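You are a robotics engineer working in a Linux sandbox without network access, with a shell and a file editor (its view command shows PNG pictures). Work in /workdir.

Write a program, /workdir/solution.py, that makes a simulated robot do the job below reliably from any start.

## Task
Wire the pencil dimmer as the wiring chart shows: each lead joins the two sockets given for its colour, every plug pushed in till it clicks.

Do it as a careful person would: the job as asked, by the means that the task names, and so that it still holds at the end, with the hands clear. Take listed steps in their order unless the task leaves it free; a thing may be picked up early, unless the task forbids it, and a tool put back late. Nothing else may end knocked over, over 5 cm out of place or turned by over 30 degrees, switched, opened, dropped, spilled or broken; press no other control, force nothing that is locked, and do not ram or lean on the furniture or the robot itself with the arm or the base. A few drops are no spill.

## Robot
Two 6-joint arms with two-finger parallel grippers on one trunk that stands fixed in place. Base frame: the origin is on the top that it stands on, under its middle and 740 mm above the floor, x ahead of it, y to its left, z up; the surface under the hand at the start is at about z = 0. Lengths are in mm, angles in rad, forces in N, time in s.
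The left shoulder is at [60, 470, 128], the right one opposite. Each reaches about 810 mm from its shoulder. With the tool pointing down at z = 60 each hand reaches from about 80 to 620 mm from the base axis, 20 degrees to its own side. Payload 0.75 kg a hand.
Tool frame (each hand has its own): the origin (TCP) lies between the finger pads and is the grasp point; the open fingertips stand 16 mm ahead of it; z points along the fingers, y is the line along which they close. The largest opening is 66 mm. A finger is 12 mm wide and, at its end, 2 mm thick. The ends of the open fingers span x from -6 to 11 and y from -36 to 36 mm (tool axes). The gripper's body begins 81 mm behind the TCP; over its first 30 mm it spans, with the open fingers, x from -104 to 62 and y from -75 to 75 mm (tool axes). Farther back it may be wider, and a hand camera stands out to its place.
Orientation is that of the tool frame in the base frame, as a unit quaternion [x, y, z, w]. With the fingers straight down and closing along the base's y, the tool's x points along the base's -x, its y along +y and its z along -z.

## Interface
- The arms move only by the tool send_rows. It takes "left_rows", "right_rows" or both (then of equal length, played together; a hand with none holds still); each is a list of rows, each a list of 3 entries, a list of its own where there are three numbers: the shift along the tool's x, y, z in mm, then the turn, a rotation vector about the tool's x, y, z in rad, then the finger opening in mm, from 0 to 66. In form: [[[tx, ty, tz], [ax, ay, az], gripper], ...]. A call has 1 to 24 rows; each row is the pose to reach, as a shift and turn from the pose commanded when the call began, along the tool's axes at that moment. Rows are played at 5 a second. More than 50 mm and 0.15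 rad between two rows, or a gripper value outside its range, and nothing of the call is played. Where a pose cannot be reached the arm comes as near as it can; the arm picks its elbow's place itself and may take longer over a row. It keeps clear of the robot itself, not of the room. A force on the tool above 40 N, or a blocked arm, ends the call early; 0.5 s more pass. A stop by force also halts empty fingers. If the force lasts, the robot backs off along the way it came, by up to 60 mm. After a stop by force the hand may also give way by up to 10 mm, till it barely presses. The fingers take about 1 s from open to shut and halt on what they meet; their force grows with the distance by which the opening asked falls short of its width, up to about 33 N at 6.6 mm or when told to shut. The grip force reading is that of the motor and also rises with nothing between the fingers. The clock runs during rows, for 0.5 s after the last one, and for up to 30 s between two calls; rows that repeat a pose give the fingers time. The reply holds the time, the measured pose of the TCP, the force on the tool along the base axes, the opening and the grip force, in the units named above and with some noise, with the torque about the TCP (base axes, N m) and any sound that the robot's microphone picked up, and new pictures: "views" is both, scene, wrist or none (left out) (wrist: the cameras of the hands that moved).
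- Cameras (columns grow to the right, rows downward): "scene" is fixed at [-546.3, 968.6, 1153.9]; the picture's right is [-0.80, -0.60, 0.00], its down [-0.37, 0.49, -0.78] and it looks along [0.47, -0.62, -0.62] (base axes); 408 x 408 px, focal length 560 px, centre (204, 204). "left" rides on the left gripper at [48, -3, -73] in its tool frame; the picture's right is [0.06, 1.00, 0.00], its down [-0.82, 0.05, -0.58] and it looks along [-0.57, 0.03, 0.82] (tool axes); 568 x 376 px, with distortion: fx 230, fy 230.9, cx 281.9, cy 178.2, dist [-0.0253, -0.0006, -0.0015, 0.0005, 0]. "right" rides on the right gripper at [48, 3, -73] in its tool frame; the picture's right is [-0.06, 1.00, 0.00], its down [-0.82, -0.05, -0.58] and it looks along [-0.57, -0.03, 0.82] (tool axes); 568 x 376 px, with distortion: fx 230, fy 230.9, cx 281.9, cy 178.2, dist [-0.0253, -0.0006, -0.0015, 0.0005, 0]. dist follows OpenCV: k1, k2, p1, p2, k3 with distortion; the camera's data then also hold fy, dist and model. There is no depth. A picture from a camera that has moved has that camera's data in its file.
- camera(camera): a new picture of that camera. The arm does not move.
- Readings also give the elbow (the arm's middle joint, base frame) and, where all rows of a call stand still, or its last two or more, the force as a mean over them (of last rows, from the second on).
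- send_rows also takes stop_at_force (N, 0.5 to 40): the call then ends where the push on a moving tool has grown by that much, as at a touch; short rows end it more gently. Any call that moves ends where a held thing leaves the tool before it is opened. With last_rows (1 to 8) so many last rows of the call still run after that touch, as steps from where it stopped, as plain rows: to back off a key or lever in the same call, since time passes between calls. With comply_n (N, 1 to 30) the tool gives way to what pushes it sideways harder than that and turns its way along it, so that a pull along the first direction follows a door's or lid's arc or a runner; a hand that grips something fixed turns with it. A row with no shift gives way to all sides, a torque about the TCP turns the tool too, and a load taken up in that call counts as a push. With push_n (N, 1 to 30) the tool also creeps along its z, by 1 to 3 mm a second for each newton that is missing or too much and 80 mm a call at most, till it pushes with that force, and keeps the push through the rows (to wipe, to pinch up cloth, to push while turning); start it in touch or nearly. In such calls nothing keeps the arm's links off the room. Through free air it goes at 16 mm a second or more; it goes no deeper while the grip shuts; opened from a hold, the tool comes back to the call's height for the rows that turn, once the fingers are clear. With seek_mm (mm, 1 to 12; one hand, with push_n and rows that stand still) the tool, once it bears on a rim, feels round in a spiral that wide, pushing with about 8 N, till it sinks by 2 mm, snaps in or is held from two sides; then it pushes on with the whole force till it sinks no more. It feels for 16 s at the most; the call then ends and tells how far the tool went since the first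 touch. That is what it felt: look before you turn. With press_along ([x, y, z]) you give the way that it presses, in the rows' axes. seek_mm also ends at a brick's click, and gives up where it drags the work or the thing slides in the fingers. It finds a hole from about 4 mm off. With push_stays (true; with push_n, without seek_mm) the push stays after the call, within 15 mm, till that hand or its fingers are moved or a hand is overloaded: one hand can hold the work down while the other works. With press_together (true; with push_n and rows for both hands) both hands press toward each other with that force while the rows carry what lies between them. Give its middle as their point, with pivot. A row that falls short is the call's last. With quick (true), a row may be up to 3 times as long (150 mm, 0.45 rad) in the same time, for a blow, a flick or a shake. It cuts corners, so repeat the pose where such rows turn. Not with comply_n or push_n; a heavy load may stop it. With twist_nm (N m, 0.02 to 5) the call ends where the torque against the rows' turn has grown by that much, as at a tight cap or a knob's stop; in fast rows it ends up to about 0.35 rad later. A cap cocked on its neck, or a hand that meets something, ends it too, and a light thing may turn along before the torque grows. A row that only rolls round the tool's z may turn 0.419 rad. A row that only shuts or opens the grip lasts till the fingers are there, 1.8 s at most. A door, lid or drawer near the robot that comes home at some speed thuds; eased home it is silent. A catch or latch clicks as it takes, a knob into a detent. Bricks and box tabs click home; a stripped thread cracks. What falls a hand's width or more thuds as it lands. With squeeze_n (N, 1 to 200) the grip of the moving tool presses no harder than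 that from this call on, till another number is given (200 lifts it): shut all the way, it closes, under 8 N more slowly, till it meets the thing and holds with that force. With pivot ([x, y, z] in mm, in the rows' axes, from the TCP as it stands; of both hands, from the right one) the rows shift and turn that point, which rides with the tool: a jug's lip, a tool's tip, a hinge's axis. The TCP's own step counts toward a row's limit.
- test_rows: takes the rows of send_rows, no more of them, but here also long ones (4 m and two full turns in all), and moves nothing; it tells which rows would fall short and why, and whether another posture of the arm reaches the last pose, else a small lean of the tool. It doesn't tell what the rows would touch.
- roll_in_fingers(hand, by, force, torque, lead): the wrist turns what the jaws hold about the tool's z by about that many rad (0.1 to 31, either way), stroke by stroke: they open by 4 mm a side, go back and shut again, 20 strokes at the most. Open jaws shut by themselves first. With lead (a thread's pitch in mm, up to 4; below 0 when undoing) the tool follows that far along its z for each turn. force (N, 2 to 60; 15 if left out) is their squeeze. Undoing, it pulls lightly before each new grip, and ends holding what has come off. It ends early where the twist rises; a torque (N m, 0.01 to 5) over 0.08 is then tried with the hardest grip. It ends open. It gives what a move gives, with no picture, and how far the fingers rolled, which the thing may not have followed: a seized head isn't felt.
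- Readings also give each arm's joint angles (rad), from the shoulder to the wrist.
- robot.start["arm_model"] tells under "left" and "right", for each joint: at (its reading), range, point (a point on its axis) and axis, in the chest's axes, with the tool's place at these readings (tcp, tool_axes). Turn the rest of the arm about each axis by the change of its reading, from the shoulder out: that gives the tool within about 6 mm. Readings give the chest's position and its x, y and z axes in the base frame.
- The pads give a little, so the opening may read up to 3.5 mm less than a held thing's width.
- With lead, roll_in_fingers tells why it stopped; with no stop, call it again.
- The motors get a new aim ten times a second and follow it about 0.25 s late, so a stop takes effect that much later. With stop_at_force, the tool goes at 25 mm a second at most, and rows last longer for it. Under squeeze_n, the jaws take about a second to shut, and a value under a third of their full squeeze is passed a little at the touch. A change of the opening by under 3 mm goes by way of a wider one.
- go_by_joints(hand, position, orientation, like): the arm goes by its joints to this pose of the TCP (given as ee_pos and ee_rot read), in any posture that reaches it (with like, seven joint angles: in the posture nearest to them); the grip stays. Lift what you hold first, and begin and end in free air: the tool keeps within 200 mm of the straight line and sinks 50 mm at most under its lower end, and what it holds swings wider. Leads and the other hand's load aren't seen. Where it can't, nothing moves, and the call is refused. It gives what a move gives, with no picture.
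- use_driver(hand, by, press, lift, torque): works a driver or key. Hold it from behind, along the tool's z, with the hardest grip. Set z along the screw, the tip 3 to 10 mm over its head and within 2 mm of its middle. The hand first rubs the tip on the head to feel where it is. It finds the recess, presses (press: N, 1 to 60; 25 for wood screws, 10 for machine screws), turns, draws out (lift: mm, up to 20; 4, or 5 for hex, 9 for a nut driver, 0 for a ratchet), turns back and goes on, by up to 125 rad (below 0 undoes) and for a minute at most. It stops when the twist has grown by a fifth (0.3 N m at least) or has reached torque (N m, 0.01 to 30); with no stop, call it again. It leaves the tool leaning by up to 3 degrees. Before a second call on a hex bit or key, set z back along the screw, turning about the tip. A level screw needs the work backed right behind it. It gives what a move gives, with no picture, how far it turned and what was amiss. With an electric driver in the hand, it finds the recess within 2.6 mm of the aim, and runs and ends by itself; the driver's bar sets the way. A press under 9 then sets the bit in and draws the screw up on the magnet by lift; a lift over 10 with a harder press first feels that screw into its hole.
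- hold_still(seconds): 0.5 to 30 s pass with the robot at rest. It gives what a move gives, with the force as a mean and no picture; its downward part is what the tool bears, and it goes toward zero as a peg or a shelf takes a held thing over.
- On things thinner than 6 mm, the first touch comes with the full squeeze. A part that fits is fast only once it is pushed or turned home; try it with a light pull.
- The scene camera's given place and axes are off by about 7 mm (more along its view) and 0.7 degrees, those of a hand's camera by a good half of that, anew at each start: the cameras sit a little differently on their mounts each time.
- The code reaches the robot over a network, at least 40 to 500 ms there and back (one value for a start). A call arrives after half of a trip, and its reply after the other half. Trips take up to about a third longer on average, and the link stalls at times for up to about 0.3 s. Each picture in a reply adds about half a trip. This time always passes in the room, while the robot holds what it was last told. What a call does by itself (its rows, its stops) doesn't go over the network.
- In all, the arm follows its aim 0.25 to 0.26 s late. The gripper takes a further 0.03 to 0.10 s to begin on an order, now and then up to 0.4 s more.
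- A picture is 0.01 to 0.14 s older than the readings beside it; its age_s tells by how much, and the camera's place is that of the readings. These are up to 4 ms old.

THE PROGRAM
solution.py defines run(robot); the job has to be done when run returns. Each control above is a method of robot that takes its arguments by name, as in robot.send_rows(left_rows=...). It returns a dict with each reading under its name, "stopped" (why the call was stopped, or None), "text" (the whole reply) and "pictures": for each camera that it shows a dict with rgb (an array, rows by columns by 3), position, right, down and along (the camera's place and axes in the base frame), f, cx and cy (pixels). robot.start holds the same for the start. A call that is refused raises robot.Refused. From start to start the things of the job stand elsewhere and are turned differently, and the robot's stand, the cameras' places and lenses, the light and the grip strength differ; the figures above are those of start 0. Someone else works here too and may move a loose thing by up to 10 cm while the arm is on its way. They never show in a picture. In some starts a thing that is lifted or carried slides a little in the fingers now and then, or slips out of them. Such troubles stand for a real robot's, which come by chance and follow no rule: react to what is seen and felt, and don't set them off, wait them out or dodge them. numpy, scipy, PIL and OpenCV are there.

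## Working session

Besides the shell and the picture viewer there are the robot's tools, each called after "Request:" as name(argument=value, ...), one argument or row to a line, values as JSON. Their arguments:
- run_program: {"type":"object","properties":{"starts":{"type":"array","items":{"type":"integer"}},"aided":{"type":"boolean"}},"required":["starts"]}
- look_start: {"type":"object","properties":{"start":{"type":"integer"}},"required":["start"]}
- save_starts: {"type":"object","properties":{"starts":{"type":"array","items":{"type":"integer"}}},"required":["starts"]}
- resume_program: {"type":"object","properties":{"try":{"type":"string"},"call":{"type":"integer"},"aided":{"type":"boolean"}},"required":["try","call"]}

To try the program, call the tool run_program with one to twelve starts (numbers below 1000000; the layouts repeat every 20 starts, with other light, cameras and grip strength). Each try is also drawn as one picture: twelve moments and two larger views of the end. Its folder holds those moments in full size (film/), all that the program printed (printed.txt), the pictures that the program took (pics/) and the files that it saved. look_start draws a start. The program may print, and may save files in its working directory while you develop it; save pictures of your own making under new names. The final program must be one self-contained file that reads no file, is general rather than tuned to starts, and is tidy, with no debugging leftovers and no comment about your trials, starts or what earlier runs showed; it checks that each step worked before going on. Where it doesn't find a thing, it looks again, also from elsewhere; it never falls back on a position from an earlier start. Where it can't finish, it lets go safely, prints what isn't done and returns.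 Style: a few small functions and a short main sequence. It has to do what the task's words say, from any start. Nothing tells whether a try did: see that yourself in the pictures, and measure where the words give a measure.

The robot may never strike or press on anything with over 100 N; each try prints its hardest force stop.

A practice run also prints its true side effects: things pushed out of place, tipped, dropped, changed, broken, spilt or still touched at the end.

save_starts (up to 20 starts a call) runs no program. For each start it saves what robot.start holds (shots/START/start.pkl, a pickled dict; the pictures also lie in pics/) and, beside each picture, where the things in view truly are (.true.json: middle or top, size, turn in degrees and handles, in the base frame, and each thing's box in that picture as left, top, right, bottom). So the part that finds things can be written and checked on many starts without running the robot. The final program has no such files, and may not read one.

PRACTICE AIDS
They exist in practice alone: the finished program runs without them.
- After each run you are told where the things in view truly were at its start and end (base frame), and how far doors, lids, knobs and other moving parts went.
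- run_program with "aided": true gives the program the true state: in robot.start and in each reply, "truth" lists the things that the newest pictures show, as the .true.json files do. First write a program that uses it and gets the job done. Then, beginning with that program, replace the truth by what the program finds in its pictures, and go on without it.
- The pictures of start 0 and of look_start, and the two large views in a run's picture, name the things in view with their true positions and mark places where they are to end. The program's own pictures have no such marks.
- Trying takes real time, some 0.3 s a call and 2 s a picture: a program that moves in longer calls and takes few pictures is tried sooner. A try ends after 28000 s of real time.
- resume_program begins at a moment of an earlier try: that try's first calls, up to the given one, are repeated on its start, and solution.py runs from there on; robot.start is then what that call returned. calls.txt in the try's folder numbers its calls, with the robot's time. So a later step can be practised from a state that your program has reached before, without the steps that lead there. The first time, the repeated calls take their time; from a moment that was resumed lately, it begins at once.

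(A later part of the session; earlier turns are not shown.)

```bash
cd /workdir && cat src/a_arm.py
```

```text
"""Wires the pencil dimmer with two arms.

Places are in mm in the panel's frame: its origin is the middle of the panel's top, its axes run like the base's.
"""
import contextlib
import itertools
import time

import cv2
import numpy as np
from scipy.spatial.transform import Rotation

UP = np.array([0., 0., 1.])

# The arms.
SHOULDER = {'left': np.array([60., 470., 128.]), 'right': np.array([60., -470., 128.])}
UPPER_ARM, FOREARM, WRIST_TO_TCP = np.array([59.55, 0., 300.]), 300., 199.8
LIMITS = np.array([[-3.054, 3.054], [-1.815, 1.221], [.4, 2.78], [-3.054, 3.054], [0., 2.199], [-3.054, 3.054]])
STICTION = np.array([.003, .012, .009, .004, .005, .004])
STIFFNESS = np.array([150., 220, 230, 150, 150, 150])
FINGER = np.array([[5, 0, 0], [-5, 0, 0], [-39, 2, -78], [-39, 80, -78], [15, 70, -45], [15, 16, -45], [6, 2, 0]])
HAND_WEIGHT, HAND_MIDDLE = 7., [-15, 0, 95]
NARROW, HALF_OPEN, WIDE = 28., 44., 66.

# What each arm learns from its pictures, and how far off each value may be beforehand.
ZERO, SAG, PLAY, CAMERA_SHIFT, CAMERA_TURN, PANEL_PLACE, PANEL_TURN = map(slice, (0, 6, 12, 18, 21, 24, 27), (6, 12, 18, 21, 24, 27, 30))
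SPREAD = np.r_[[.03] * 3, [.05] * 3, 1e-6, .004, .008, [.02] * 3, [.0015] * 3, [.005] * 3, [4] * 3, [.007] * 3, 100, 150, 2, .006, .006, .1]
PUSH_SPREAD = np.r_[np.zeros(24), 20, 20, 4, .015, .015, .05]

# Where an arm looks from to learn them: x, y toward its own side, z, heading and tilt.
CALIBRATION_POSES = (-20, 100, 150, 0, -5), (-20, 100, 110, 70, 0), (-90, 100, 90, 10, 30), (0, 150, 90, -20, -25), (0, 190, 90, -80, -40)

# The kit.
SOCKETS = np.array([[x, y, 0.] for x in (32, -32) for y in (150, 90, 30, -30, -90, -150)])
RED_SOCKETS = np.isin(np.arange(12), (0, 5))
PANEL_HEIGHT, PANEL_TINT = 36., np.array([1.03, 1.01, .96])
CLICK_IN, POP_OUT = 'snap', 'pop'


class Setback(Exception):
    """A step has not worked."""


# ---------------------------------------------------------------- geometry

def unit(v):
    return v / np.linalg.norm(v, axis=-1, keepdims=True)


def rotation(vector):
    return cv2.Rodrigues(np.asarray(vector, float))[0]


def rotation_vector(matrix):
    return Rotation.from_matrix(matrix).as_rotvec()


def links(side, q):
    """Elbow, wrist, hand axes and joint axes in the base frame."""
    waist = rotation([0, 0, q[0]])
    elbow = SHOULDER[side] + waist @ rotation([0, q[1], 0]) @ UPPER_ARM
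    forearm = waist @ rotation([0, q[1] + q[2], 0]) @ rotation([0, 0, q[3]])
    hand = forearm @ rotation([0, q[4], 0]) @ rotation([0, 0, q[5]])
    axes = np.array([UP, waist[:, 1], waist[:, 1], forearm[:, 2], forearm[:, 1], hand[:, 2]])
    return elbow, elbow + FOREARM * forearm[:, 2], hand, axes


def forward(side, q):
    _, wrist, hand, _ = links(side, q)
    return wrist + WRIST_TO_TCP * hand[:, 2], hand


def inverse(side, place, axes):
    wrist = place - WRIST_TO_TCP * axes[:, 2] - SHOULDER[side]
    upper, crank = np.linalg.norm(UPPER_ARM), np.arctan2(UPPER_ARM[0], UPPER_ARM[2])
    bend = np.arccos(np.clip((wrist @ wrist - upper ** 2 - FOREARM ** 2) / (2 * upper * FOREARM), -1, 1))
    waist = np.arctan2(wrist[1], wrist[0])
    lean = np.arctan2(np.hypot(*wrist[:2]), wrist[2]) - np.arctan2(FOREARM * np.sin(bend), upper + FOREARM * np.cos(bend))
    m = (rotation([0, 0, waist]) @ rotation([0, lean + bend, 0])).T @ axes
    return np.array([waist, lean - crank, bend + crank,
                     np.arctan2(m[1, 2], m[0, 2]), np.arccos(np.clip(m[2, 2], -1, 1)), np.arctan2(m[2, 1], -m[2, 0])])


def sweeps(side, q, point):
    """How a point of the hand, given from the wrist, moves for a rad of each joint."""
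    elbow, wrist, hand, axes = links(side, q)
    return np.cross(axes, wrist + hand @ point - [SHOULDER[side], SHOULDER[side], elbow, wrist, wrist, wrist])


def levers(side, q, point):
    """Each joint's lever (m) for a downward force on a point of the hand."""
    return -sweeps(side, q, point)[:, 2] / 1000


def straight(side, start, goal, count):
    """Postures from start to goal in which the wrist turns evenly while the fingers follow a straight line."""
    path = np.linspace(start, goal, count + 1)
    for q, place in zip(path, np.linspace(forward(side, start)[0], forward(side, goal)[0], count + 1)):
        for _ in range(4):
            q[:3] += np.linalg.solve(sweeps(side, q, [0, 0, WRIST_TO_TCP])[:3].T, place - forward(side, q)[0]).clip(-.3, .3)
            q.clip(*LIMITS.T, out=q)
    return path


def slack(q):
    """How far a posture is from the nearest joint limit; the elbow needs only half as much room as the others."""
    return min(np.minimum(q - LIMITS[:, 0], LIMITS[:, 1] - q) * [1, 1, 2, 1, 1, 1])


# ---------------------------------------------------------------- pictures

class View:
    """A picture with its camera's place and axes."""

    def __init__(self, picture, place, axes):
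        self.rgb, self.place, self.axes = picture['rgb'], place, axes
        self.lens = np.array([[picture['f'], 0, picture['cx']], [0, picture.get('fy', picture['f']), picture['cy']], [0, 0, 1.]])
        self.dist = np.array(picture.get('dist', np.zeros(5)), float)

    def pixels(self, points):
        seen = (np.asarray(points, float) - self.place) @ self.axes
        x, y = (np.clip(seen[..., i] / np.maximum(seen[..., 2], 1e-3), -2, 2) for i in (0, 1))
        k1, k2, p1, p2, k3 = self.dist
        r = x * x + y * y
        gain = 1 + r * (k1 + r * (k2 + r * k3)) + 2 * p1 * y + 2 * p2 * x
        return np.stack([x * gain + p2 * r, y * gain + p1 * r], -1) * self.lens.diagonal()[:2] + self.lens[:2, 2]

    def rays(self, pixels):
        flat = cv2.undistortPoints(np.array(pixels, float).reshape(-1, 1, 2), self.lens, self.dist)[:, 0]
        return unit(np.c_[flat, np.ones(len(flat))]) @ self.axes.T

    def on_level(self, pixels, z):
        rays = self.rays(pixels)
        return self.place + rays * (z - self.place[2]) / np.minimum(rays[:, 2:], -1e-3)

    def sample(self, points, image=None):
        return cv2.remap(self.rgb if image is None else image, self.pixels(points).astype(np.float32), None, cv2.INTER_LINEAR)


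def outlines(mask):
    return cv2.findContours(mask.astype(np.uint8), cv2.RETR_LIST, cv2.CHAIN_APPROX_NONE)[0]


def find_discs(view):
    """Column, row and redness of whatever looks like an empty socket."""
    green = view.rgb[..., 1].astype(np.float32)
    paper = cv2.morphologyEx(cv2.GaussianBlur(green, (0, 0), 1), cv2.MORPH_CLOSE, np.ones((55, 55)))
    dark = (cv2.resize(green / (paper + 1), None, fx=2, fy=2) < .66).astype(np.uint8)
    for outline in outlines(dark):
        if cv2.contourArea(outline) < 700:
            cv2.drawContours(dark, [outline], -1, 1, -1)
    discs = []
    for outline in outlines(cv2.morphologyEx(dark, cv2.MORPH_OPEN, cv2.getStructuringElement(cv2.MORPH_ELLIPSE, (9, 9)))):
        if 100 < cv2.contourArea(outline) < 12000:
            rim = view.on_level((outline[:, 0] + .5) / 2 - .5, 0)[:, :2].astype(np.float32)
            (x, y), (short, long), _ = cv2.fitEllipse(rim)
            if max(12, .7 * long) < short and long < 23 and abs(cv2.contourArea(rim) / (np.pi * short * long / 4) - 1) < .025:
                r, g, _ = view.sample([[[x + dx, y + dy, 0] for dx in (-4, 4) for dy in (-4, 4)]])[0].mean(0)
                discs.append([*view.pixels([x, y, 0]), r > 1.5 * g])
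    return np.array(discs).reshape(-1, 3)


def find_sockets(view, seated, trust):
    """Places and pixels of the empty sockets. That the panel lies where it is expected counts as much as `trust` sockets."""
    discs = find_discs(view)
    if not len(discs):
        return [], []
    seen, grid = view.on_level(discs[:, :2], 0) @ [1, 1j, 0], SOCKETS @ [1, 1j, 0]
    guesses = [seen] + [seen - a + i for a in seen for i in grid]
    for (a, b), (i, j) in itertools.product(itertools.combinations(seen, 2), itertools.permutations(grid, 2)):
        turn = (i - j) / (a - b + 1e-9)
        if abs(i - a) < 300 and abs(abs(turn) - 1) < .15 and abs(np.angle(turn)) < .3:
            guesses.append((seen - a) * turn + i)
    gaps = abs(grid[:, None] - np.array(guesses)[:, None]) + 99 * (RED_SOCKETS[:, None] != discs[:, 2])
    gaps[:, list(seated)] = 99
    scores = np.exp(-(gaps.min(2) / 8) ** 2).sum(1) - abs(guesses - seen).mean(1) / 200
    scores[0] += trust
    gaps = gaps[scores.argmax()]
    found = gaps.min(1) < 10
    return SOCKETS[found], discs[gaps.argmin(1)[found], :2]


def white_balance(views):
    """Gains for red, green and blue that give the panel its ivory tint."""
    points = np.mgrid[-110:111:8, -170:171:8, :1][..., 0].T
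    rgb = np.concatenate([view.sample(points)[view.sample(points, view.free) > 0] for view in views]).astype(float)
    rgb = np.r_[rgb[(rgb.min(1) > 90) & (rgb.max(1) < 250)], [PANEL_TINT]]
    return PANEL_TINT / np.median(rgb / rgb.mean(1, keepdims=True), 0)


def fingertip_corners(views):
    """Pixels of the four corners of the open fingertips, which alone are dark in every view."""
    origin = np.array([130, 70])
    grey = np.max([cv2.GaussianBlur(v.rgb.mean(2, dtype=np.float32), (0, 0), .6) for v in views], 0)
    grey = cv2.resize(grey[origin[1]:230, origin[0]:440], None, fx=4, fy=4)
    fingers = sorted(outlines(grey < np.percentile(grey, [8, 70]).mean()), key=cv2.contourArea)[-2:]
    fingers = sorted(((f[:, 0] + .5) / 4 - .5 + origin for f in fingers), key=lambda f: f[:, 0].mean())
    corners = []
    for rim, inward in zip(fingers, (1, -1)):
        rim = np.roll(rim, 250 - np.argmax(rim @ [inward, -1]), 0)[:500]
        along = np.linalg.norm(rim - rim[250], axis=1) * np.sign((rim - rim[250]) @ [inward, 1])
        edges = []
        for low, high in ((26, 48), (3, 15), (-30, -6)):
            dx, dy, x, y = cv2.fitLine(rim[(low < along) & (along < high)].astype(np.float32), cv2.DIST_HUBER, 0, .01, .01).ravel()
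            edges.append(np.cross([x, y, 1], [dx, dy, 0]))
        corners += [c[:2] / c[2] for c in np.cross(edges[:2], edges[1:])]
    return np.array(corners)


# ---------------------------------------------------------------- arms

class Arm:
    """An arm that calibrates itself against the sockets. Its hand's place is the middle of the fingertips."""

    def __init__(self, robot, side, seated):
        self.robot, self.side, self.sign, self.seated = robot, side, 1 if side == 'left' else -1, seated
        self.held, self.heard, self.other = None, set(), None
        self.read(robot.start)
        self.aim, self.opening, self.droop = self.q, WIDE, np.zeros(6)
        picture = robot.start['pictures'][side]
        place, axes = forward(side, self.q)
        self.mount = axes.T @ (picture['position'] - place)
        self.mount_axes = axes.T @ np.transpose([picture['right'], picture['down'], picture['along']])
        self.tips, self.balance = np.array([2.75, 0, 16]) - self.mount, np.ones(3)
        self.forget()
        self.learn(picture)

    def forget(self):
        """Starts from a faultless arm, with the panel somewhere in front of the robot."""
        self.model, self.doubt, self.wary = np.zeros(len(SPREAD)), np.diag(SPREAD ** 2), False
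        self.model[PANEL_PLACE] = self.robot.start[self.side + '_ee_pos'][0], 0, PANEL_HEIGHT

    def read(self, reply):
        axes = Rotation.from_quat(reply[self.side + '_ee_rot']).as_matrix()
        self.q = inverse(self.side, np.array(reply[self.side + '_ee_pos']), axes)
        self.width = reply[self.side + '_grip_width']
        self.listen(reply)

    def listen(self, reply):
        self.heard |= {sound for sound in (CLICK_IN, POP_OUT) if sound in reply.get('text', '')}

    def joint_errors(self, q, model):
        return model[ZERO] + model[SAG] * HAND_WEIGHT * levers(self.side, q, HAND_MIDDLE) + model[PLAY]

    def eye(self, model):
        """The camera's true place and the hand's true axes."""
        place, axes = forward(self.side, self.q + self.joint_errors(self.q, model))
        to_panel = rotation(model[PANEL_TURN]).T
        return to_panel @ (place + axes @ (self.mount + model[CAMERA_SHIFT]) - model[PANEL_PLACE]), to_panel @ axes

    def hand(self):
        place, axes = self.eye(self.model)
        return place + axes @ self.tips, axes

    def joints(self, place, axes):
        """The joint readings at which the hand truly has this pose."""
        to_base = rotation(self.model[PANEL_TURN])
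        tcp = place - axes @ (self.tips + self.mount + self.model[CAMERA_SHIFT])
        q = inverse(self.side, to_base @ tcp + self.model[PANEL_PLACE], to_base @ axes)
        return q - self.joint_errors(q - self.model[ZERO], self.model)

    def view(self, picture, model):
        place, axes = self.eye(model)
        return View(picture, place, axes @ rotation(model[CAMERA_TURN]) @ self.mount_axes)

    def learn(self, picture):
        """Updates the model from the sockets in a picture (iterated Kalman filter) and returns their number."""
        def misfit(model):
            guesses = [model, *(model + np.diag(SPREAD / 1000))]
            miss, *others = [(self.view(picture, m).pixels(sockets) - pixels).ravel() for m in guesses]
            return miss, (others - miss).T * 1000 / SPREAD

        sockets, pixels = find_sockets(self.view(picture, self.model), self.seated, .45 if self.wary else 1.5)
        if not len(sockets):
            return 0
        self.model[PLAY] *= .7
        self.doubt[PLAY] *= .7
        self.doubt[:, PLAY] *= .7
        self.doubt[PLAY, PLAY] += np.diag(.5 * SPREAD[PLAY] ** 2)
        model = self.model
        miss, slope = misfit(model)
        panel_pushed = miss @ np.linalg.solve(slope @ self.doubt @ slope.T + np.eye(len(miss)), miss) > 25 + len(miss)
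        self.doubt += max(panel_pushed, .15 * self.wary) * np.diag(PUSH_SPREAD ** 2)
        for step in range(5):
            miss, slope = misfit(model)
            noise = .06 + np.repeat((miss.reshape(-1, 2) ** 2).sum(1), 2) if step > 1 else np.ones(len(miss))
            gain = self.doubt @ slope.T @ np.linalg.inv(slope @ self.doubt @ slope.T + np.diag(noise))
            model = self.model + gain @ (slope @ (model - self.model) - miss)
        self.model, self.doubt, self.wary = model, self.doubt - gain @ slope @ self.doubt, False
        self.doubt = (self.doubt + self.doubt.T) / 2
        return len(sockets)

    def look(self):
        """A view from the hand's camera, taken once the arm has come to rest."""
        time.sleep(.4)
        reply = self.robot.camera(camera=self.side)
        self.listen(reply)
        picture = reply['pictures'][self.side]
        axes = np.transpose([picture['right'], picture['down'], picture['along']]) @ self.mount_axes.T
        self.q = inverse(self.side, picture['position'] - axes @ self.mount, axes)
        sockets = self.learn(picture)
        view = self.view(picture, self.model)
        view.free, view.sockets, view.balance = self.past_fingers(view), sockets, self.balance
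        return view

    def past_fingers(self, view):
        """1 for each pixel that the fingers leave free."""
        place, axes = self.hand()
        free = np.ones(view.rgb.shape[:2], np.uint8)
        for side in (1, -1):
            corners = (FINGER + [0, max(self.width / 2, 7), 0]) * [1, side, 1]
            cv2.fillPoly(free, [view.pixels(place + corners @ axes.T).astype(np.int32)], 0)
        return free

    def calibrate(self):
        """Looks at the sockets from several sides, then measures where the fingertips are."""
        for lift in (0, 20, 40, 60):
            views = []
            for x, y, z, heading, tilt in CALIBRATION_POSES:
                self.go_near(np.array([x, self.sign * y, z + lift]), self.leaning(heading, tilt))
                views.append(self.look())
            if sum(view.sockets for view in views) < 20:
                self.forget()
                continue
            rays = views[-1].rays(fingertip_corners(views)) @ self.hand()[1]
            rays /= rays[:, 2:]
            corners = rays * self.width / (rays[2:, 1] - rays[:2, 1]).mean()
            if np.allclose(abs(corners - corners.mean(0)), [5, WIDE / 2, 0], atol=1.5 + lift / 40):
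                self.tips, self.balance = corners.mean(0), white_balance(views)
                return
        raise Setback(f'the {self.side} arm cannot be calibrated')

    def leaning(self, heading, tilt):
        """Hand axes with the fingers tilted from straight down toward a heading: 0 degrees is ahead, 90 the other arm's side."""
        return rotation([0, 0, -self.sign * np.radians(heading)]) @ rotation([0, np.pi - np.radians(tilt), 0])

    def park(self):
        self.opening = WIDE
        swing({self: inverse(self.side, np.array([260., self.sign * 300, 220]), self.leaning(20, 10))})

    def go(self, place, axes):
        swing({self: self.joints(place, axes)})

    def go_near(self, place, axes):
        """Goes to a pose, or as near to it as the arm reaches with ease."""
        homeward = unit((SHOULDER[self.side] - self.model[PANEL_PLACE] - place) * [1, 1, 0])
        places = (place + way * homeward for way in sorted(range(-200, 200, 10), key=abs))
        self.go(next((p for p in places if slack(self.joints(p, axes)) > .15), place), axes)

    def nudge(self, place, axes, touching=False):
        """A fine move: each joint is aimed past its goal by what friction and weight take."""
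        goal = self.joints(place, axes)
        way = np.clip((goal - self.q) / .002, -1, 1)
        swing({self: goal + self.droop + STICTION * way})
        if not touching:
            self.droop = np.clip(self.droop + .4 * (abs(way) == 1) * np.clip(goal - self.q, -.008, .008), -.025, .025)

    def press(self, place, axes, force):
        """Aims at a pose and loads each joint so that the fingertips push straight down."""
        goal = self.joints(place, axes)
        way = np.clip((goal - self.joints(place + UP, axes)) / .0005, -1, 1)
        load = force * levers(self.side, goal, [0, 0, WRIST_TO_TCP + 14]) / STIFFNESS
        swing({self: goal + self.droop + STICTION * way + load})

    def grip(self, opening):
        self.opening = opening
        play({self: [self.aim]})

    def release(self):
        """Opens the fingers and draws them back, or up where there is no room behind."""
        self.held = None
        self.grip(max(self.opening, NARROW))
        place, axes = self.hand()
        roomy = all(clearance(self, place - way * axes[:, 2], axes, ()) > 15 for way in (35, 60))
        self.go_near(place + 60 * (-axes[:, 2] if roomy else UP), axes)

    def rise(self, height=140):
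        place, axes = self.hand()
        if place[2] < height - 20:
            self.go_near(np.r_[place[:2], height], axes)

    def settle(self):
        """Commands the pose that the arm has, so that the pose from which rows count is known again."""
        now = self.robot.hold_still(seconds=.5)
        self.read(now)
        self.aim = self.q
        position, orientation, angles = (now[self.side + name] for name in ('_ee_pos', '_ee_rot', '_joint angles'))
        with contextlib.suppress(self.robot.Refused):
            self.listen(self.robot.go_by_joints(hand=self.side, position=position, orientation=orientation, like=angles))


def rows_for(arm, start, path):
    place, axes = forward(arm.side, start)
    poses = (forward(arm.side, q) for q in path)
    return [[(axes.T @ (p - place)).tolist(), rotation_vector(axes.T @ a).tolist(), float(arm.opening)] for p, a in poses]


def play(paths):
    """Sends one or both arms through lists of postures."""
    rows = {arm.side + '_rows': rows_for(arm, arm.aim, path) for arm, path in paths.items()}
    robot = next(iter(paths)).robot
    try:
        reply = robot.send_rows(**rows)
    except robot.Refused as refusal:
        raise Setback(refusal)
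    for arm, path in paths.items():
        arm.read(reply)
        arm.aim = path[-1]
    if reply['stopped'] or 'out of reach' in reply['text']:
        arm.settle()
        arm.other.settle()
        raise Setback(reply['stopped'] or 'a move has fallen short')


def swing(goals):
    """Moves one or both hands straight to postures."""
    if min(map(slack, goals.values())) < .01:
        raise Setback('a pose is out of reach')
    count = 1
    for arm, goal in goals.items():
        fine = straight(arm.side, arm.aim, goal, 6)
        for a, b in zip(fine, fine[1:]):
            shift, turn, _ = rows_for(arm, a, [b])[0]
            count = max(count, int(6 * max(np.linalg.norm(shift) / 40, np.linalg.norm(turn) / .125, abs(b - a).max() / .25)) + 1)
    paths = {arm: straight(arm.side, arm.aim, goal, count)[1:] for arm, goal in goals.items()}
    for part in np.array_split(np.arange(count), (count + 19) // 20):
        play({arm: path[part] for arm, path in paths.items()})
```

```bash
cd /workdir && cat src/b_see.py src/debug.py src/faults3.py dev/mk2.py dev/n.sh dev/s2.sh
```

```text
# ---------------------------------------------------------------- free room

# Blocks: middle x and y, half sizes, top. Table, board and panel; the panel's parts and the bins beside the board.
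FLOORS = [(0, 0, 900, 900, -PANEL_HEIGHT), (0, 0, 150, 410, -24), (0, 0, 120, 180, 0)]
PARTS = [(-78, 120, 12, 18, 16), (-78, 0, 8, 50, 15), (-78, -120, 4, 26, 12), (78, 0, 18, 150, 30),
         (0, 600, 200, 187, 45), (0, -600, 200, 187, 45)]
CHART_FOOT, CHART_LEAN = 172., np.radians(28)
HAND = np.array([[x, side * y, z] for side in (1, -1) for x, y, z in (
    (0, 15, -6), (11, 0, -25), (11, 23, -25), (-16, 23, -25), (16, 0, -50), (16, 17, -50), (16, 33, -50), (-27, 33, -50),
    (22, 0, -78), (22, 20, -78), (22, 36, -78), (-39, 36, -78), (15, 25, -97), (15, 50, -97), (15, 75, -97), (15, 75, -135),
    (-42, 0, -97), (-42, 40, -97), (-42, 75, -97), (-42, 75, -135), (40, 12, -86), (56, 12, -86), (59, 12, -108),
    (35, 25, -140), (35, 25, -180), (35, 25, -230), (-35, 25, -230), (-75, 21, -100), (-107, 0, -112), (-107, 21, -112))], float)


def floor_under(place):
    return max(top for x, y, dx, dy, top in FLOORS if abs(place[0] - x) < dx and abs(place[1] - y) < dy)


def room(points, more_blocks=()):
    """Each point's distance from the kit and the chart."""
    blocks = np.array([*FLOORS, *PARTS, *more_blocks])[:, None]
    from_blocks = np.maximum((abs(points[:, :2] - blocks[..., :2]) - blocks[..., 2:4]).max(2), points[:, 2] - blocks[..., 4])
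    from_chart = (CHART_FOOT - points[:, 0]) * np.cos(CHART_LEAN) + points[:, 2] * np.sin(CHART_LEAN)
    return np.minimum(from_blocks.min(0), from_chart - 5)


def clearance(arm, place, axes, seated):
    """The least distance of a hand in this pose from the kit, the chart, the seated plugs and the robot's mast."""
    mast = (*-arm.model[PANEL_PLACE][:2], 30, 30, 900)
    return room(place + HAND @ axes.T, [mast, *((*SOCKETS[s, :2], 6, 6, 56) for s in seated)]).min()


def hand_gap(place, axes, other):
    """The least distance of a hand in this pose from the other hand."""
    other_place, other_axes = other.hand()
    return np.linalg.norm((place + HAND @ axes.T)[:, None] - other_place - HAND @ other_axes.T, axis=2).min()


# ---------------------------------------------------------------- plugs

# Hue, its tolerance and the least saturation of each colour.
PAINTS = {'red': (0, 9, .42), 'orange': (22, 7, .55), 'yellow': (45, 7, .58), 'green': (128, 30, .33), 'blue': (226, 11, .3), 'black': None}

# Edges on one half of a plug: way from its middle toward the tip, to the side and toward the camera; their outward
# normal (first two parts); how much the plug's colour counts just inside and just outside of them.
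EDGES = np.array([
    [25.5, .6, 0, 1, 0, -.3, -.3], [20, 1.9, 0, 0, 1, -1, -.7], [14, 1.9, 0, 0, 1, -1, -.7],
    [8.65, 1, 5, 1, 0, 1, -.7], [8.65, 3.3, 4, 1, 0, 1, -.7], [6, 6.13, 0, 0, 1, 1, -.7], [1, 6.13, 0, 0, 1, 1, -.7],
    [-6, 6.13, 0, 0, 1, .5, -.7], [-14, 6.13, 0, 0, 1, .5, -.7], [-17.3, 1, 6, -1, 0, 1, 0], [-17.3, 3.5, 5, -1, 0, 1, 0],
    [-19, 4.7, 0, -.57, .82, 1, -.7], [-21, 1.2, 3, -1, 0, .5, .5], [-24, 2.8, 0, 0, 1, .5, -.7], [-28, 2.3, 0, 0, 1, .5, -.7]])
EDGES = np.r_[EDGES, EDGES * [1, -1, 1, 1, -1, 1, 1]]
TO_TIP, PIN_LENGTH = 25., 16.


def likeness(rgb, colour):
    """How much each pixel has this colour, from 0 to 1."""
    hue, saturation, value = cv2.split(cv2.cvtColor(rgb.astype(np.float32) / 255, cv2.COLOR_RGB2HSV))
    if colour == 'black':
        return np.clip((.62 - value / float(np.percentile(value, 90) + .001)) / .2, 0, 1) * np.clip((.12 - saturation * value) / .05, 0, 1)
    middle, tolerance, least = PAINTS[colour]
    return np.clip(2 - abs((hue - middle + 180) % 360 - 180) / tolerance, 0, 1) * np.clip((saturation - least) / .2 + .5, 0, 1) * (value > .07)


def features(view, colour):
    """The smoothed picture, and where it has the colour."""
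    rgb = cv2.GaussianBlur((view.rgb * view.balance).astype(np.float32), (0, 0), .7)
    return rgb, likeness(rgb, colour) * view.free


def agreement(scores, count):
    return np.sqrt(np.sort(np.maximum(scores, 0), 0)[-count:]).mean(0) ** 2


def plug_match(view, rgb, paint, middles, axes, blur):
    """How well plugs at these poses fit a view, going by colour and contrast at their edges, which may be `blur` mm off."""
    side = unit(np.cross(axes, middles - view.place))
    frames = np.stack([axes, side, np.cross(axes, side)], 1)
    edges, normals = middles[:, None] + EDGES[:, :3] @ frames, EDGES[:, 3:5] @ frames[:, :2]
    near = normals * (blur + np.linalg.norm(middles - view.place, axis=1) / 260)[:, None, None]
    contrast = np.linalg.norm(view.sample(edges - near, rgb) - view.sample(edges + near, rgb), axis=2)
    inside, outside = (view.sample(edges + way * (blur + 1.1) * normals, paint) for way in (-1, 1))
    return (inside @ EDGES[:, 5] / 20 + outside @ EDGES[:, 6] / 25) * (.5 + 1.5 * np.mean(contrast / (contrast + 40), 1))


def find_plug(views, colour, middle, reach, axis, sway, shun=(), witnesses=3):
    """Middle, axis and score of the best plug within `reach` of a place and about `sway` of an axis."""
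    def possible(places):
        apart = np.linalg.norm(places[:, None] - np.reshape(shun, (-1, 3)), axis=2) > 25
        return apart.all(1) & (room(places + 5 * UP) > 6) & (abs(places - middle) - reach < 4).all(1)

    dice = np.random.default_rng(0)
    images = [features(view, colour) for view in views]
    middles = middle + dice.uniform(-1, 1, (int(np.prod(np.ones(3) * reach) / 6000) + 2, 1000, 3)) * reach
    middles = middles[agreement([v.sample(middles, paint) for v, (_, paint) in zip(views, images)], witnesses) > .4]
    middles = middles[possible(middles)]
    if not len(middles):
        return middle, axis, 0
    middles = dice.choice(middles, 20000 if np.max(sway) > .2 else 2000)
    axes = unit(axis + dice.normal(size=middles.shape) * sway)
    for step in np.geomspace(3, .05, 14):
        scores = agreement([plug_match(v, *i, middles, axes, .5 * step) for v, i in zip(views, images)], witnesses) * possible(middles)
        best = np.argsort(.015 * np.log1p((((axes - axis) / sway) ** 2).sum(1)) - scores)[:25]
        found = middles[best[0]], axes[best[0]], scores[best[0]]
        poses = np.c_[middles, 17 * axes][best]
        guesses = dice.choice(poses, (3, 600))
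        poses = np.r_[poses, guesses[0] + (guesses[1] - guesses[2]) * dice.random((600, 1)) + step * dice.normal(size=(600, 6))]
        middles, axes = poses[:, :3], unit(poses[:, 3:])
    return found


def thin_paint(view, colour):
    """Where a view has the colour once it is sharpened, as a thin wire blends with what lies behind it."""
    rgb = features(view, colour)[0]
    return likeness(np.maximum(2 * rgb - cv2.GaussianBlur(rgb, (0, 0), 4), 0), colour) * view.free


def find_wire(views, colour, near):
    """Where a hanging wire crosses the level of a place."""
    places = near + np.mgrid[-45:45:.5, -45:45:.5, :1][..., 0].T
    paint = agreement([view.sample(places, thin_paint(view, colour)) for view in views], 3)
    paint = cv2.blur(paint, (7, 7)) * (1 - np.linalg.norm(places - near, axis=2) / 150)
    if paint.max() < .2:
        raise Setback('no wire hangs there')
    return places.reshape(-1, 3)[paint.argmax()]


# ---------------------------------------------------------------- the chart

def chart_dots(view):
    """The colours of the twelve dots in the chart's diagram, and how plain the faintest of them is."""
    up, left = np.mgrid[20:230:1.5, 330:-150:-1.5]
    points = np.dstack([CHART_FOOT + up * np.sin(CHART_LEAN), left, up * np.cos(CHART_LEAN)])
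    flat = view.sample(points).astype(np.float32)
    ink = (1 - flat.min(2) / np.percentile(flat.min(2), 85).clip(1)) * view.sample(points, view.free)
    dots, guesses = cv2.blur(ink, (7, 7)) - cv2.blur(ink, (19, 19)), []
    for scale, turn in itertools.product(np.arange(.85, 1.16, .015), np.arange(-.09, .1, .015)):
        grid = np.array([35 * column + 37j * row for row in (.5, -.5) for column in np.arange(-2.5, 3)]) * scale * np.exp(1j * turn)
        rows, columns = np.round([grid.imag, grid.real]).astype(int)
        total = sum(np.roll(dots, (-r, -c), (0, 1)) for r, c in zip(rows, columns))
        r, c = np.unravel_index(total.argmax(), total.shape)
        guesses.append((total.max(), ((rows + r) % total.shape[0], (columns + c) % total.shape[1])))
    pixels = max(guesses, key=lambda guess: guess[0])[1]
    return cv2.blur(flat, (5, 5))[pixels], dots[pixels].min()


def read_chart(view):
    """The two sockets of each colour, or None. The greyest dots are the black ones, the others pair up in the order of their hues."""
    rgb, plainness = chart_dots(view)
    hue, saturation, _ = cv2.cvtColor(rgb[None] / 255, cv2.COLOR_RGB2HSV)[0].T
    pairs = np.argsort((hue + 60) % 360 + 360 * (saturation < np.sort(saturation)[2])).reshape(6, 2)
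    most_alike = np.linalg.norm(rgb[:, None] - rgb, axis=2).argsort(1)[:, :2]
    if plainness > .15 and all(set(most_alike[dot]) == set(pair) for pair in pairs for dot in pair):
        return dict(zip(PAINTS, np.sort(pairs).tolist()))


# ================= development only
import pickle, base64, sys, time, traceback
np.set_printoptions(precision=1, suppress=True, linewidth=200)
cv2.setNumThreads(1)
ARMS, LAST, NCALL = {}, {}, [0]
def note(*a):
    with open('notes.txt', 'a') as f: f.write(' '.join(str(x) for x in a) + '\n')
def caller():
    f, out = sys._getframe(2), []
    while f and f.f_code.co_name != 'run':
        if f.f_code.co_name not in ('play', 'swing', '<lambda>', '<listcomp>', '_look', 'call', 'w', '_play'): out.append(f.f_code.co_name)
        f = f.f_back
    return '.'.join(out[::-1][-3:])
def snapshot(r, **kw):
    r = dict(r); r.pop('arm_model', None)
    r['pictures'] = {c: {**p, 'rgb': cv2.imencode('.png', p['rgb'])[1]} for c, p in r.get('pictures', {}).items()}
    st = {s: {k: (tuple(v) if isinstance(v, tuple) else v) for k, v in a.__dict__.items() if k not in ('robot', 'other')} for s, a in ARMS.items()}
    with open('log.pkl', 'ab') as f: pickle.dump(dict(n=NCALL[0], r=r, state=st, **kw), f)
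class Spy:
    def __init__(s, robot): s.robot, s.start, s.Refused = robot, robot.start, robot.Refused
    def __getattr__(s, name):
        def call(**kw):
            NCALL[0] += 1
            try: r = LAST['r'] = getattr(s.robot, name)(**kw)
            except s.Refused as e: note(NCALL[0], 'REFUSED', name, e); raise
            if name == 'send_rows': LAST['rows'] = r
            return r
        return call
_play0, _look0, _init0 = play, Arm.look, Arm.__init__
def play(paths, **kw):
    LAST['rows'] = None
    try: _play0(paths, **kw)
    finally:
        if LAST['rows']: _play(paths, LAST['rows'])
def _play(paths, r):
    tag = caller()
    extra = [l for l in r['text'].split('\n') if not l.startswith(('time_s', 'left_', 'right_', 'chest', 'left joints', 'right joints', 'stops so far'))]
    for a in paths:
        note(NCALL[0], tag, a.side[0].upper(), r['time_s'], a.hand()[0], 'lag', np.round((a.aim - a.q) * 1000).astype(int), 'F', np.round(r.get(a.side + '_mean force', r[a.side + '_force'])).astype(int), 'w', a.width, *extra)
    snapshot(r, tag=tag)
def _look(a, *k, **kw):
    before = a.hand()[0]; v = _look0(a, *k, **kw); tag = caller()
    note(NCALL[0], tag, 'LOOK', a.side[0].upper(), 'moved', a.hand()[0] - before)
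    v.n, v.truth = NCALL[0], LAST['r'].get('truth')
    snapshot(LAST['r'], tag=tag, side=a.side)
    return v
def _init(a, robot, side, seated):
    if STATE: a.__dict__.update(pickle.loads(base64.b64decode(STATE))[side]); a.robot = robot
    else: _init0(a, robot, side, seated)
    ARMS[side] = a
Arm.look, Arm.__init__ = _look, _init
if 'STATE' not in globals(): STATE = None
else:
    NCALL[0] = CALL0
    Arm.calibrate = lambda a: None
_run0 = run
def run(robot):
    t = time.process_time()
    try: _run0(Spy(robot))
    except Exception: note(traceback.format_exc()); print('EXC', traceback.format_exc()[-60:])
    note('cpu', time.process_time() - t)
def panel_of(truth):
    nom = {'red': (-98, 1), 'green': (0, 1), 'orange': (98, 1), 'yellow': (-98, -1), 'blue': (0, -1), 'black': (98, -1)}
    a, b = [], []
    for c, (x, s) in nom.items():
        P = [t['centre'] for t in truth if t['name'] == c + ' banana plug']
        if len(P) == 2: a.append(x + 241.4j * s); b.append(np.mean(P, 0) @ [1, 1j, 0])
    a, b = np.array(a), np.array(b); k = np.vdot(a - a.mean(), b - b.mean()); k /= abs(k); o = b.mean() - k * a.mean()
    return np.array([o.real, o.imag, 36]), rotation([0, 0, np.angle(k)])
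def true_plugs(truth, colour, panel):
    lead = [t for t in truth if t['name'] == colour + ' patch lead']
    out = []
    for t in truth:
        if t['name'] == colour + ' banana plug':
            c = np.array(t['centre']); ax = -UP
            if lead:
                k = np.array(lead[0]['corners']); d = abs(np.linalg.norm(k - c, axis=1) - 27)
                if d.min() < 3: ax = unit(c - k[d.argmin()])
            out.append(((c - panel[0]) @ panel[1], ax @ panel[1], t['tilt']))
    return out
if 'Job' in globals():
    _find0, _jinit0, _step0, _rec0, _chart0 = find_plug, Job.__init__, Job.step, Job.recover, read_chart
    PANEL, NREC = [None], [0]
    def find_plug(views, colour, *a):
        p, ax, s = _find0(views, colour, *a); o = ''
        for v in views[::-1]:
            T = true_plugs(v.truth, colour, PANEL[0]) if v.truth and PANEL[0] else []
            if T:
                ce, ta, tl = min(T, key=lambda x: np.linalg.norm(x[0] - p)); sd = unit(np.cross(ta, ce - views[-1].place)); B = np.array([np.cross(sd, ta), sd, ta])
                o = f'err {B @ (p - ce)} ang {np.degrees(B @ ax)[:2]}'
                if np.linalg.norm(p - ce) < 20: break
        note('  FIND', [v.n for v in views][-3:], colour, '%.2f' % s, p, (ax * 100).round().astype(int), o)
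        with open('finds.pkl', 'ab') as f: pickle.dump(dict(tag=caller(), views=[v.n for v in views], colour=colour, args=a, out=(p, ax, s), panel=PANEL[0]), f)
        return p, ax, s
    def read_chart(v):
        w = _chart0(v); note('CHART', w); return w
    def _jinit(j, robot):
        _jinit0(j, robot)
        if STATE: j.seated = j.arms[1].seated = j.arms[0].seated
        elif 'truth' in robot.start: PANEL[0] = panel_of(robot.start['truth'])
    def _step(j, colour, sockets):
        note('STEP', colour, sorted(j.seated), [(round(grip_angle(a.held[1])), a.held[0]) if isinstance(a.held, tuple) else a.held for a in j.arms])
        for a in j.arms:
            if isinstance(a.held, str): a.held = BY_WIRE if a.held == BY_WIRE else ASKEW
        try: _step0(j, colour, sockets)
        except Setback as e:
            note('SETBACK', e); NREC[0] += 1
            if NREC[0] > MAXREC: raise RuntimeError('too many')
            raise
    Job.__init__, Job.step = _jinit, _step
    MAXREC = 14
def print(*a): note('PRINT', *a)

# weak pushes: socket 6 and 3 are abandoned unclicked, socket 8 and 7 are pulled out, socket 10 gets a setback in mid push
_ph3, DONE3 = push_home, set()
def push_home(arm, socket, place, axes):
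    if socket in DONE3 or socket not in (5, 2, 7, 6, 9): return _ph3(arm, socket, place, axes)
    DONE3.add(socket); note('FAULT weak', socket)
    for force in (0, 1, 2, 3):
        if arm.hand()[0][2] < place[2] - 8: break
        arm.press(place - 9 * UP, axes, force)
    if socket == 9: raise Setback('injected')
    regrip(arm, socket)
    if CLICK_IN in arm.heard: return _ph3(arm, socket, place, axes)
    if socket in (5, 2):
        arm.grip(18); p, ax = arm.hand(); arm.go(p - 12 * np.cross(ax[:, 1], UP), ax); arm.grip(0)
    return False
"""mk2.py a.py,b.py [rundir call]"""
import sys,pickle,base64
sys.path.insert(0,'/workdir/dev')
from logs import *
src=''
for f in sys.argv[1].split(','):
    if f=='debug' and len(sys.argv)>2:
        e=[e for e in loadlog(sys.argv[2]) if e['n']<=int(sys.argv[3])][-1]
        src+=f"\nSTATE = {base64.b64encode(pickle.dumps(e['state']))!r}\nCALL0 = {sys.argv[3]}\n"
    src+=open(f'/workdir/src/{f}.py').read()
open('/workdir/solution.py','w').write(src)
compile(src,'s','exec')
#!/bin/bash
# n.sh RUN START FROM TO
awk -v a=$3 -v b=$4 '$1 ~ /^[0-9]+$/ {n=$1+0} n>=a && n<=b' /workdir/runs/$(printf %03d $1)_start$2/notes.txt | sed -E 's/^([0-9]+) [a-z_]+\./\1 /; s/_step\.//' | tr -s ' ' | cut -c1-${5:-170}
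python3 /workdir/dev/sum.py $1 | sed 's/ SNAP/!/g; s/the plug has shifted in the fingers/shift/g; s/no plug can be gripped there/nogrip/g; s/no plug hangs there/nohang/g; s/the fingers have missed the/missed/g; s/the pin does not find the hole/nohole/g; s/the plug does not click/noclick/g;s/stopped in row[^*]*/FORCE/g; s/a pose is out of reach/reach/g' | grep -E '^0|\*\*|PRINT' | sed -E 's/( 1?\.[0-9]{2})+//g; s/\*\*/*/g' | cut -c1-700
```

```bash
cd /workdir && grep -nE 'STEP|SETBACK|FAULT|PRINT' runs/032_start411/notes.txt | cut -c1-170
```

```text
28:STEP orange [] [None, None]
73:STEP orange [] [(48, array([ 3.3,  0. , -0.5])), None]
94:STEP orange [] [(48, array([ 3.3,  0. , -0.5])), (52, array([ 6.6, -0. , -1.8]))]
111:FAULT weak 2
123:STEP orange [2] [None, (52, array([ 6.6, -0. , -1.8]))]
154:STEP black [2, 4] [None, None]
173:STEP black [2, 4] [None, (48, array([2.1, 0. , 0.2]))]
197:STEP black [2, 4] [(52, array([ 5.2, -0. , -0.7])), (48, array([2.1, 0. , 0.2]))]
227:STEP black [1, 2, 4] [None, (48, array([2.1, 0. , 0.2]))]
260:STEP green [1, 2, 3, 4] [None, None]
279:STEP green [1, 2, 3, 4] [(48, array([ 3.3, -0. ,  0.3])), None]
300:STEP green [1, 2, 3, 4] [(48, array([ 3.3, -0. ,  0.3])), (52, array([ 7.7, -0. , -1.3]))]
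333:STEP green [1, 2, 3, 4, 8] [None, (52, array([ 7.7, -0. , -1.3]))]
364:STEP yellow [1, 2, 3, 4, 8, 10] [None, None]
383:STEP yellow [1, 2, 3, 4, 8, 10] [None, (47, array([-0.5, -0. ,  0.7]))]
404:STEP yellow [1, 2, 3, 4, 8, 10] [(53, array([8.2, 0. , 1.3])), (47, array([-0.5, -0. ,  0.7]))]
423:FAULT weak 7
435:SETBACK the plug does not click
436:PRINT yellow lead: the plug does not click
440:STEP yellow [1, 2, 3, 4, 8, 10] [(51, array([-6.6, -0. , -9.3])), (47, array([-0.5, -0. ,  0.7]))]
447:STEP yellow [1, 2, 3, 4, 8, 10] [None, (47, array([-0.5, -0. ,  0.7]))]
465:STEP yellow [1, 2, 3, 4, 8, 10] [(51, array([ 2.7,  0. , -2.1])), (47, array([-0.5, -0. ,  0.7]))]
495:STEP yellow [1, 2, 3, 4, 7, 8, 10] [None, (47, array([-0.5, -0. ,  0.7]))]
512:FAULT weak 9
514:SETBACK injected
515:PRINT yellow lead: injected
525:STEP blue [1, 2, 3, 4, 7, 8, 9, 10] [None, None]
570:STEP blue [1, 2, 3, 4, 7, 8, 9, 10] [None, (48, array([ 3.5, -0. ,  1.3]))]
593:STEP blue [1, 2, 3, 4, 7, 8, 9, 10] ['by its wire', (48, array([ 3.5, -0. ,  1.3]))]
613:FAULT weak 5
626:STEP blue [1, 2, 3, 4, 5, 7, 8, 9, 10] ['by its wire', None]
644:STEP blue [1, 2, 3, 4, 5, 7, 8, 9, 10] ['by its wire', (51, array([ 3.4,  0. , -2.2]))]
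647:STEP blue [1, 2, 3, 4, 5, 7, 8, 9, 10] [None, (51, array([ 3.4,  0. , -2.2]))]
678:STEP red [1, 2, 3, 4, 5, 7, 8, 9, 10, 11] [None, None]
697:STEP red [1, 2, 3, 4, 5, 7, 8, 9, 10, 11] [(48, array([ 2.8, -0. ,  0.7])), None]
720:STEP red [1, 2, 3, 4, 5, 7, 8, 9, 10, 11] [(48, array([ 2.8, -0. ,  0.7])), 'by its wire']
751:STEP red [0, 1, 2, 3, 4, 5, 7, 8, 9, 10, 11] [None, 'by its wire']
769:STEP red [0, 1, 2, 3, 4, 5, 7, 8, 9, 10, 11] [(52, array([ 6.4,  0. , -2.2])), 'by its wire']
772:STEP red [0, 1, 2, 3, 4, 5, 7, 8, 9, 10, 11] [(52, array([ 6.4,  0. , -2.2])), None]
790:FAULT weak 6
801:SETBACK the plug does not click
802:PRINT red lead: the plug does not click
808:STEP red [0, 1, 2, 3, 4, 5, 7, 8, 9, 10, 11] [(50, array([-14. ,   0. , -14.9])), None]
814:STEP red [0, 1, 2, 3, 4, 5, 7, 8, 9, 10, 11] [None, None]
840:STEP red [1, 2, 3, 4, 5, 7, 8, 9, 10, 11] [(48, array([-9.7, -0. , -8.8])), None]
864:STEP red [1, 2, 3, 4, 5, 7, 8, 9, 10, 11] [(48, array([-9.7, -0. , -8.8])), (52, array([ 6.2,  0. , -1.8]))]
872:STEP red [1, 2, 3, 4, 5, 7, 8, 9, 10, 11] [None, (52, array([ 6.2,  0. , -1.8]))]
890:STEP red [1, 2, 3, 4, 5, 7, 8, 9, 10, 11] [(52, array([ 6.7, -0. , -2.5])), (52, array([ 6.2,  0. , -1.8]))]
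899:STEP red [1, 2, 3, 4, 5, 7, 8, 9, 10, 11] [(52, array([ 6.7, -0. , -2.5])), None]
929:STEP red [1, 2, 3, 4, 5, 7, 8, 9, 10, 11] [(52, array([ 6.7, -0. , -2.5])), 'by its wire']
960:STEP red [0, 1, 2, 3, 4, 5, 7, 8, 9, 10, 11] [None, 'by its wire']
978:STEP red [0, 1, 2, 3, 4, 5, 7, 8, 9, 10, 11] [(52, array([ 3.2,  0. , -3. ])), 'by its wire']
981:STEP red [0, 1, 2, 3, 4, 5, 7, 8, 9, 10, 11] [(52, array([ 3.2,  0. , -3. ])), None]
1241:PRINT Not wired: socket 3 (its plug may be loose), socket 6 (its plug may be loose)
```

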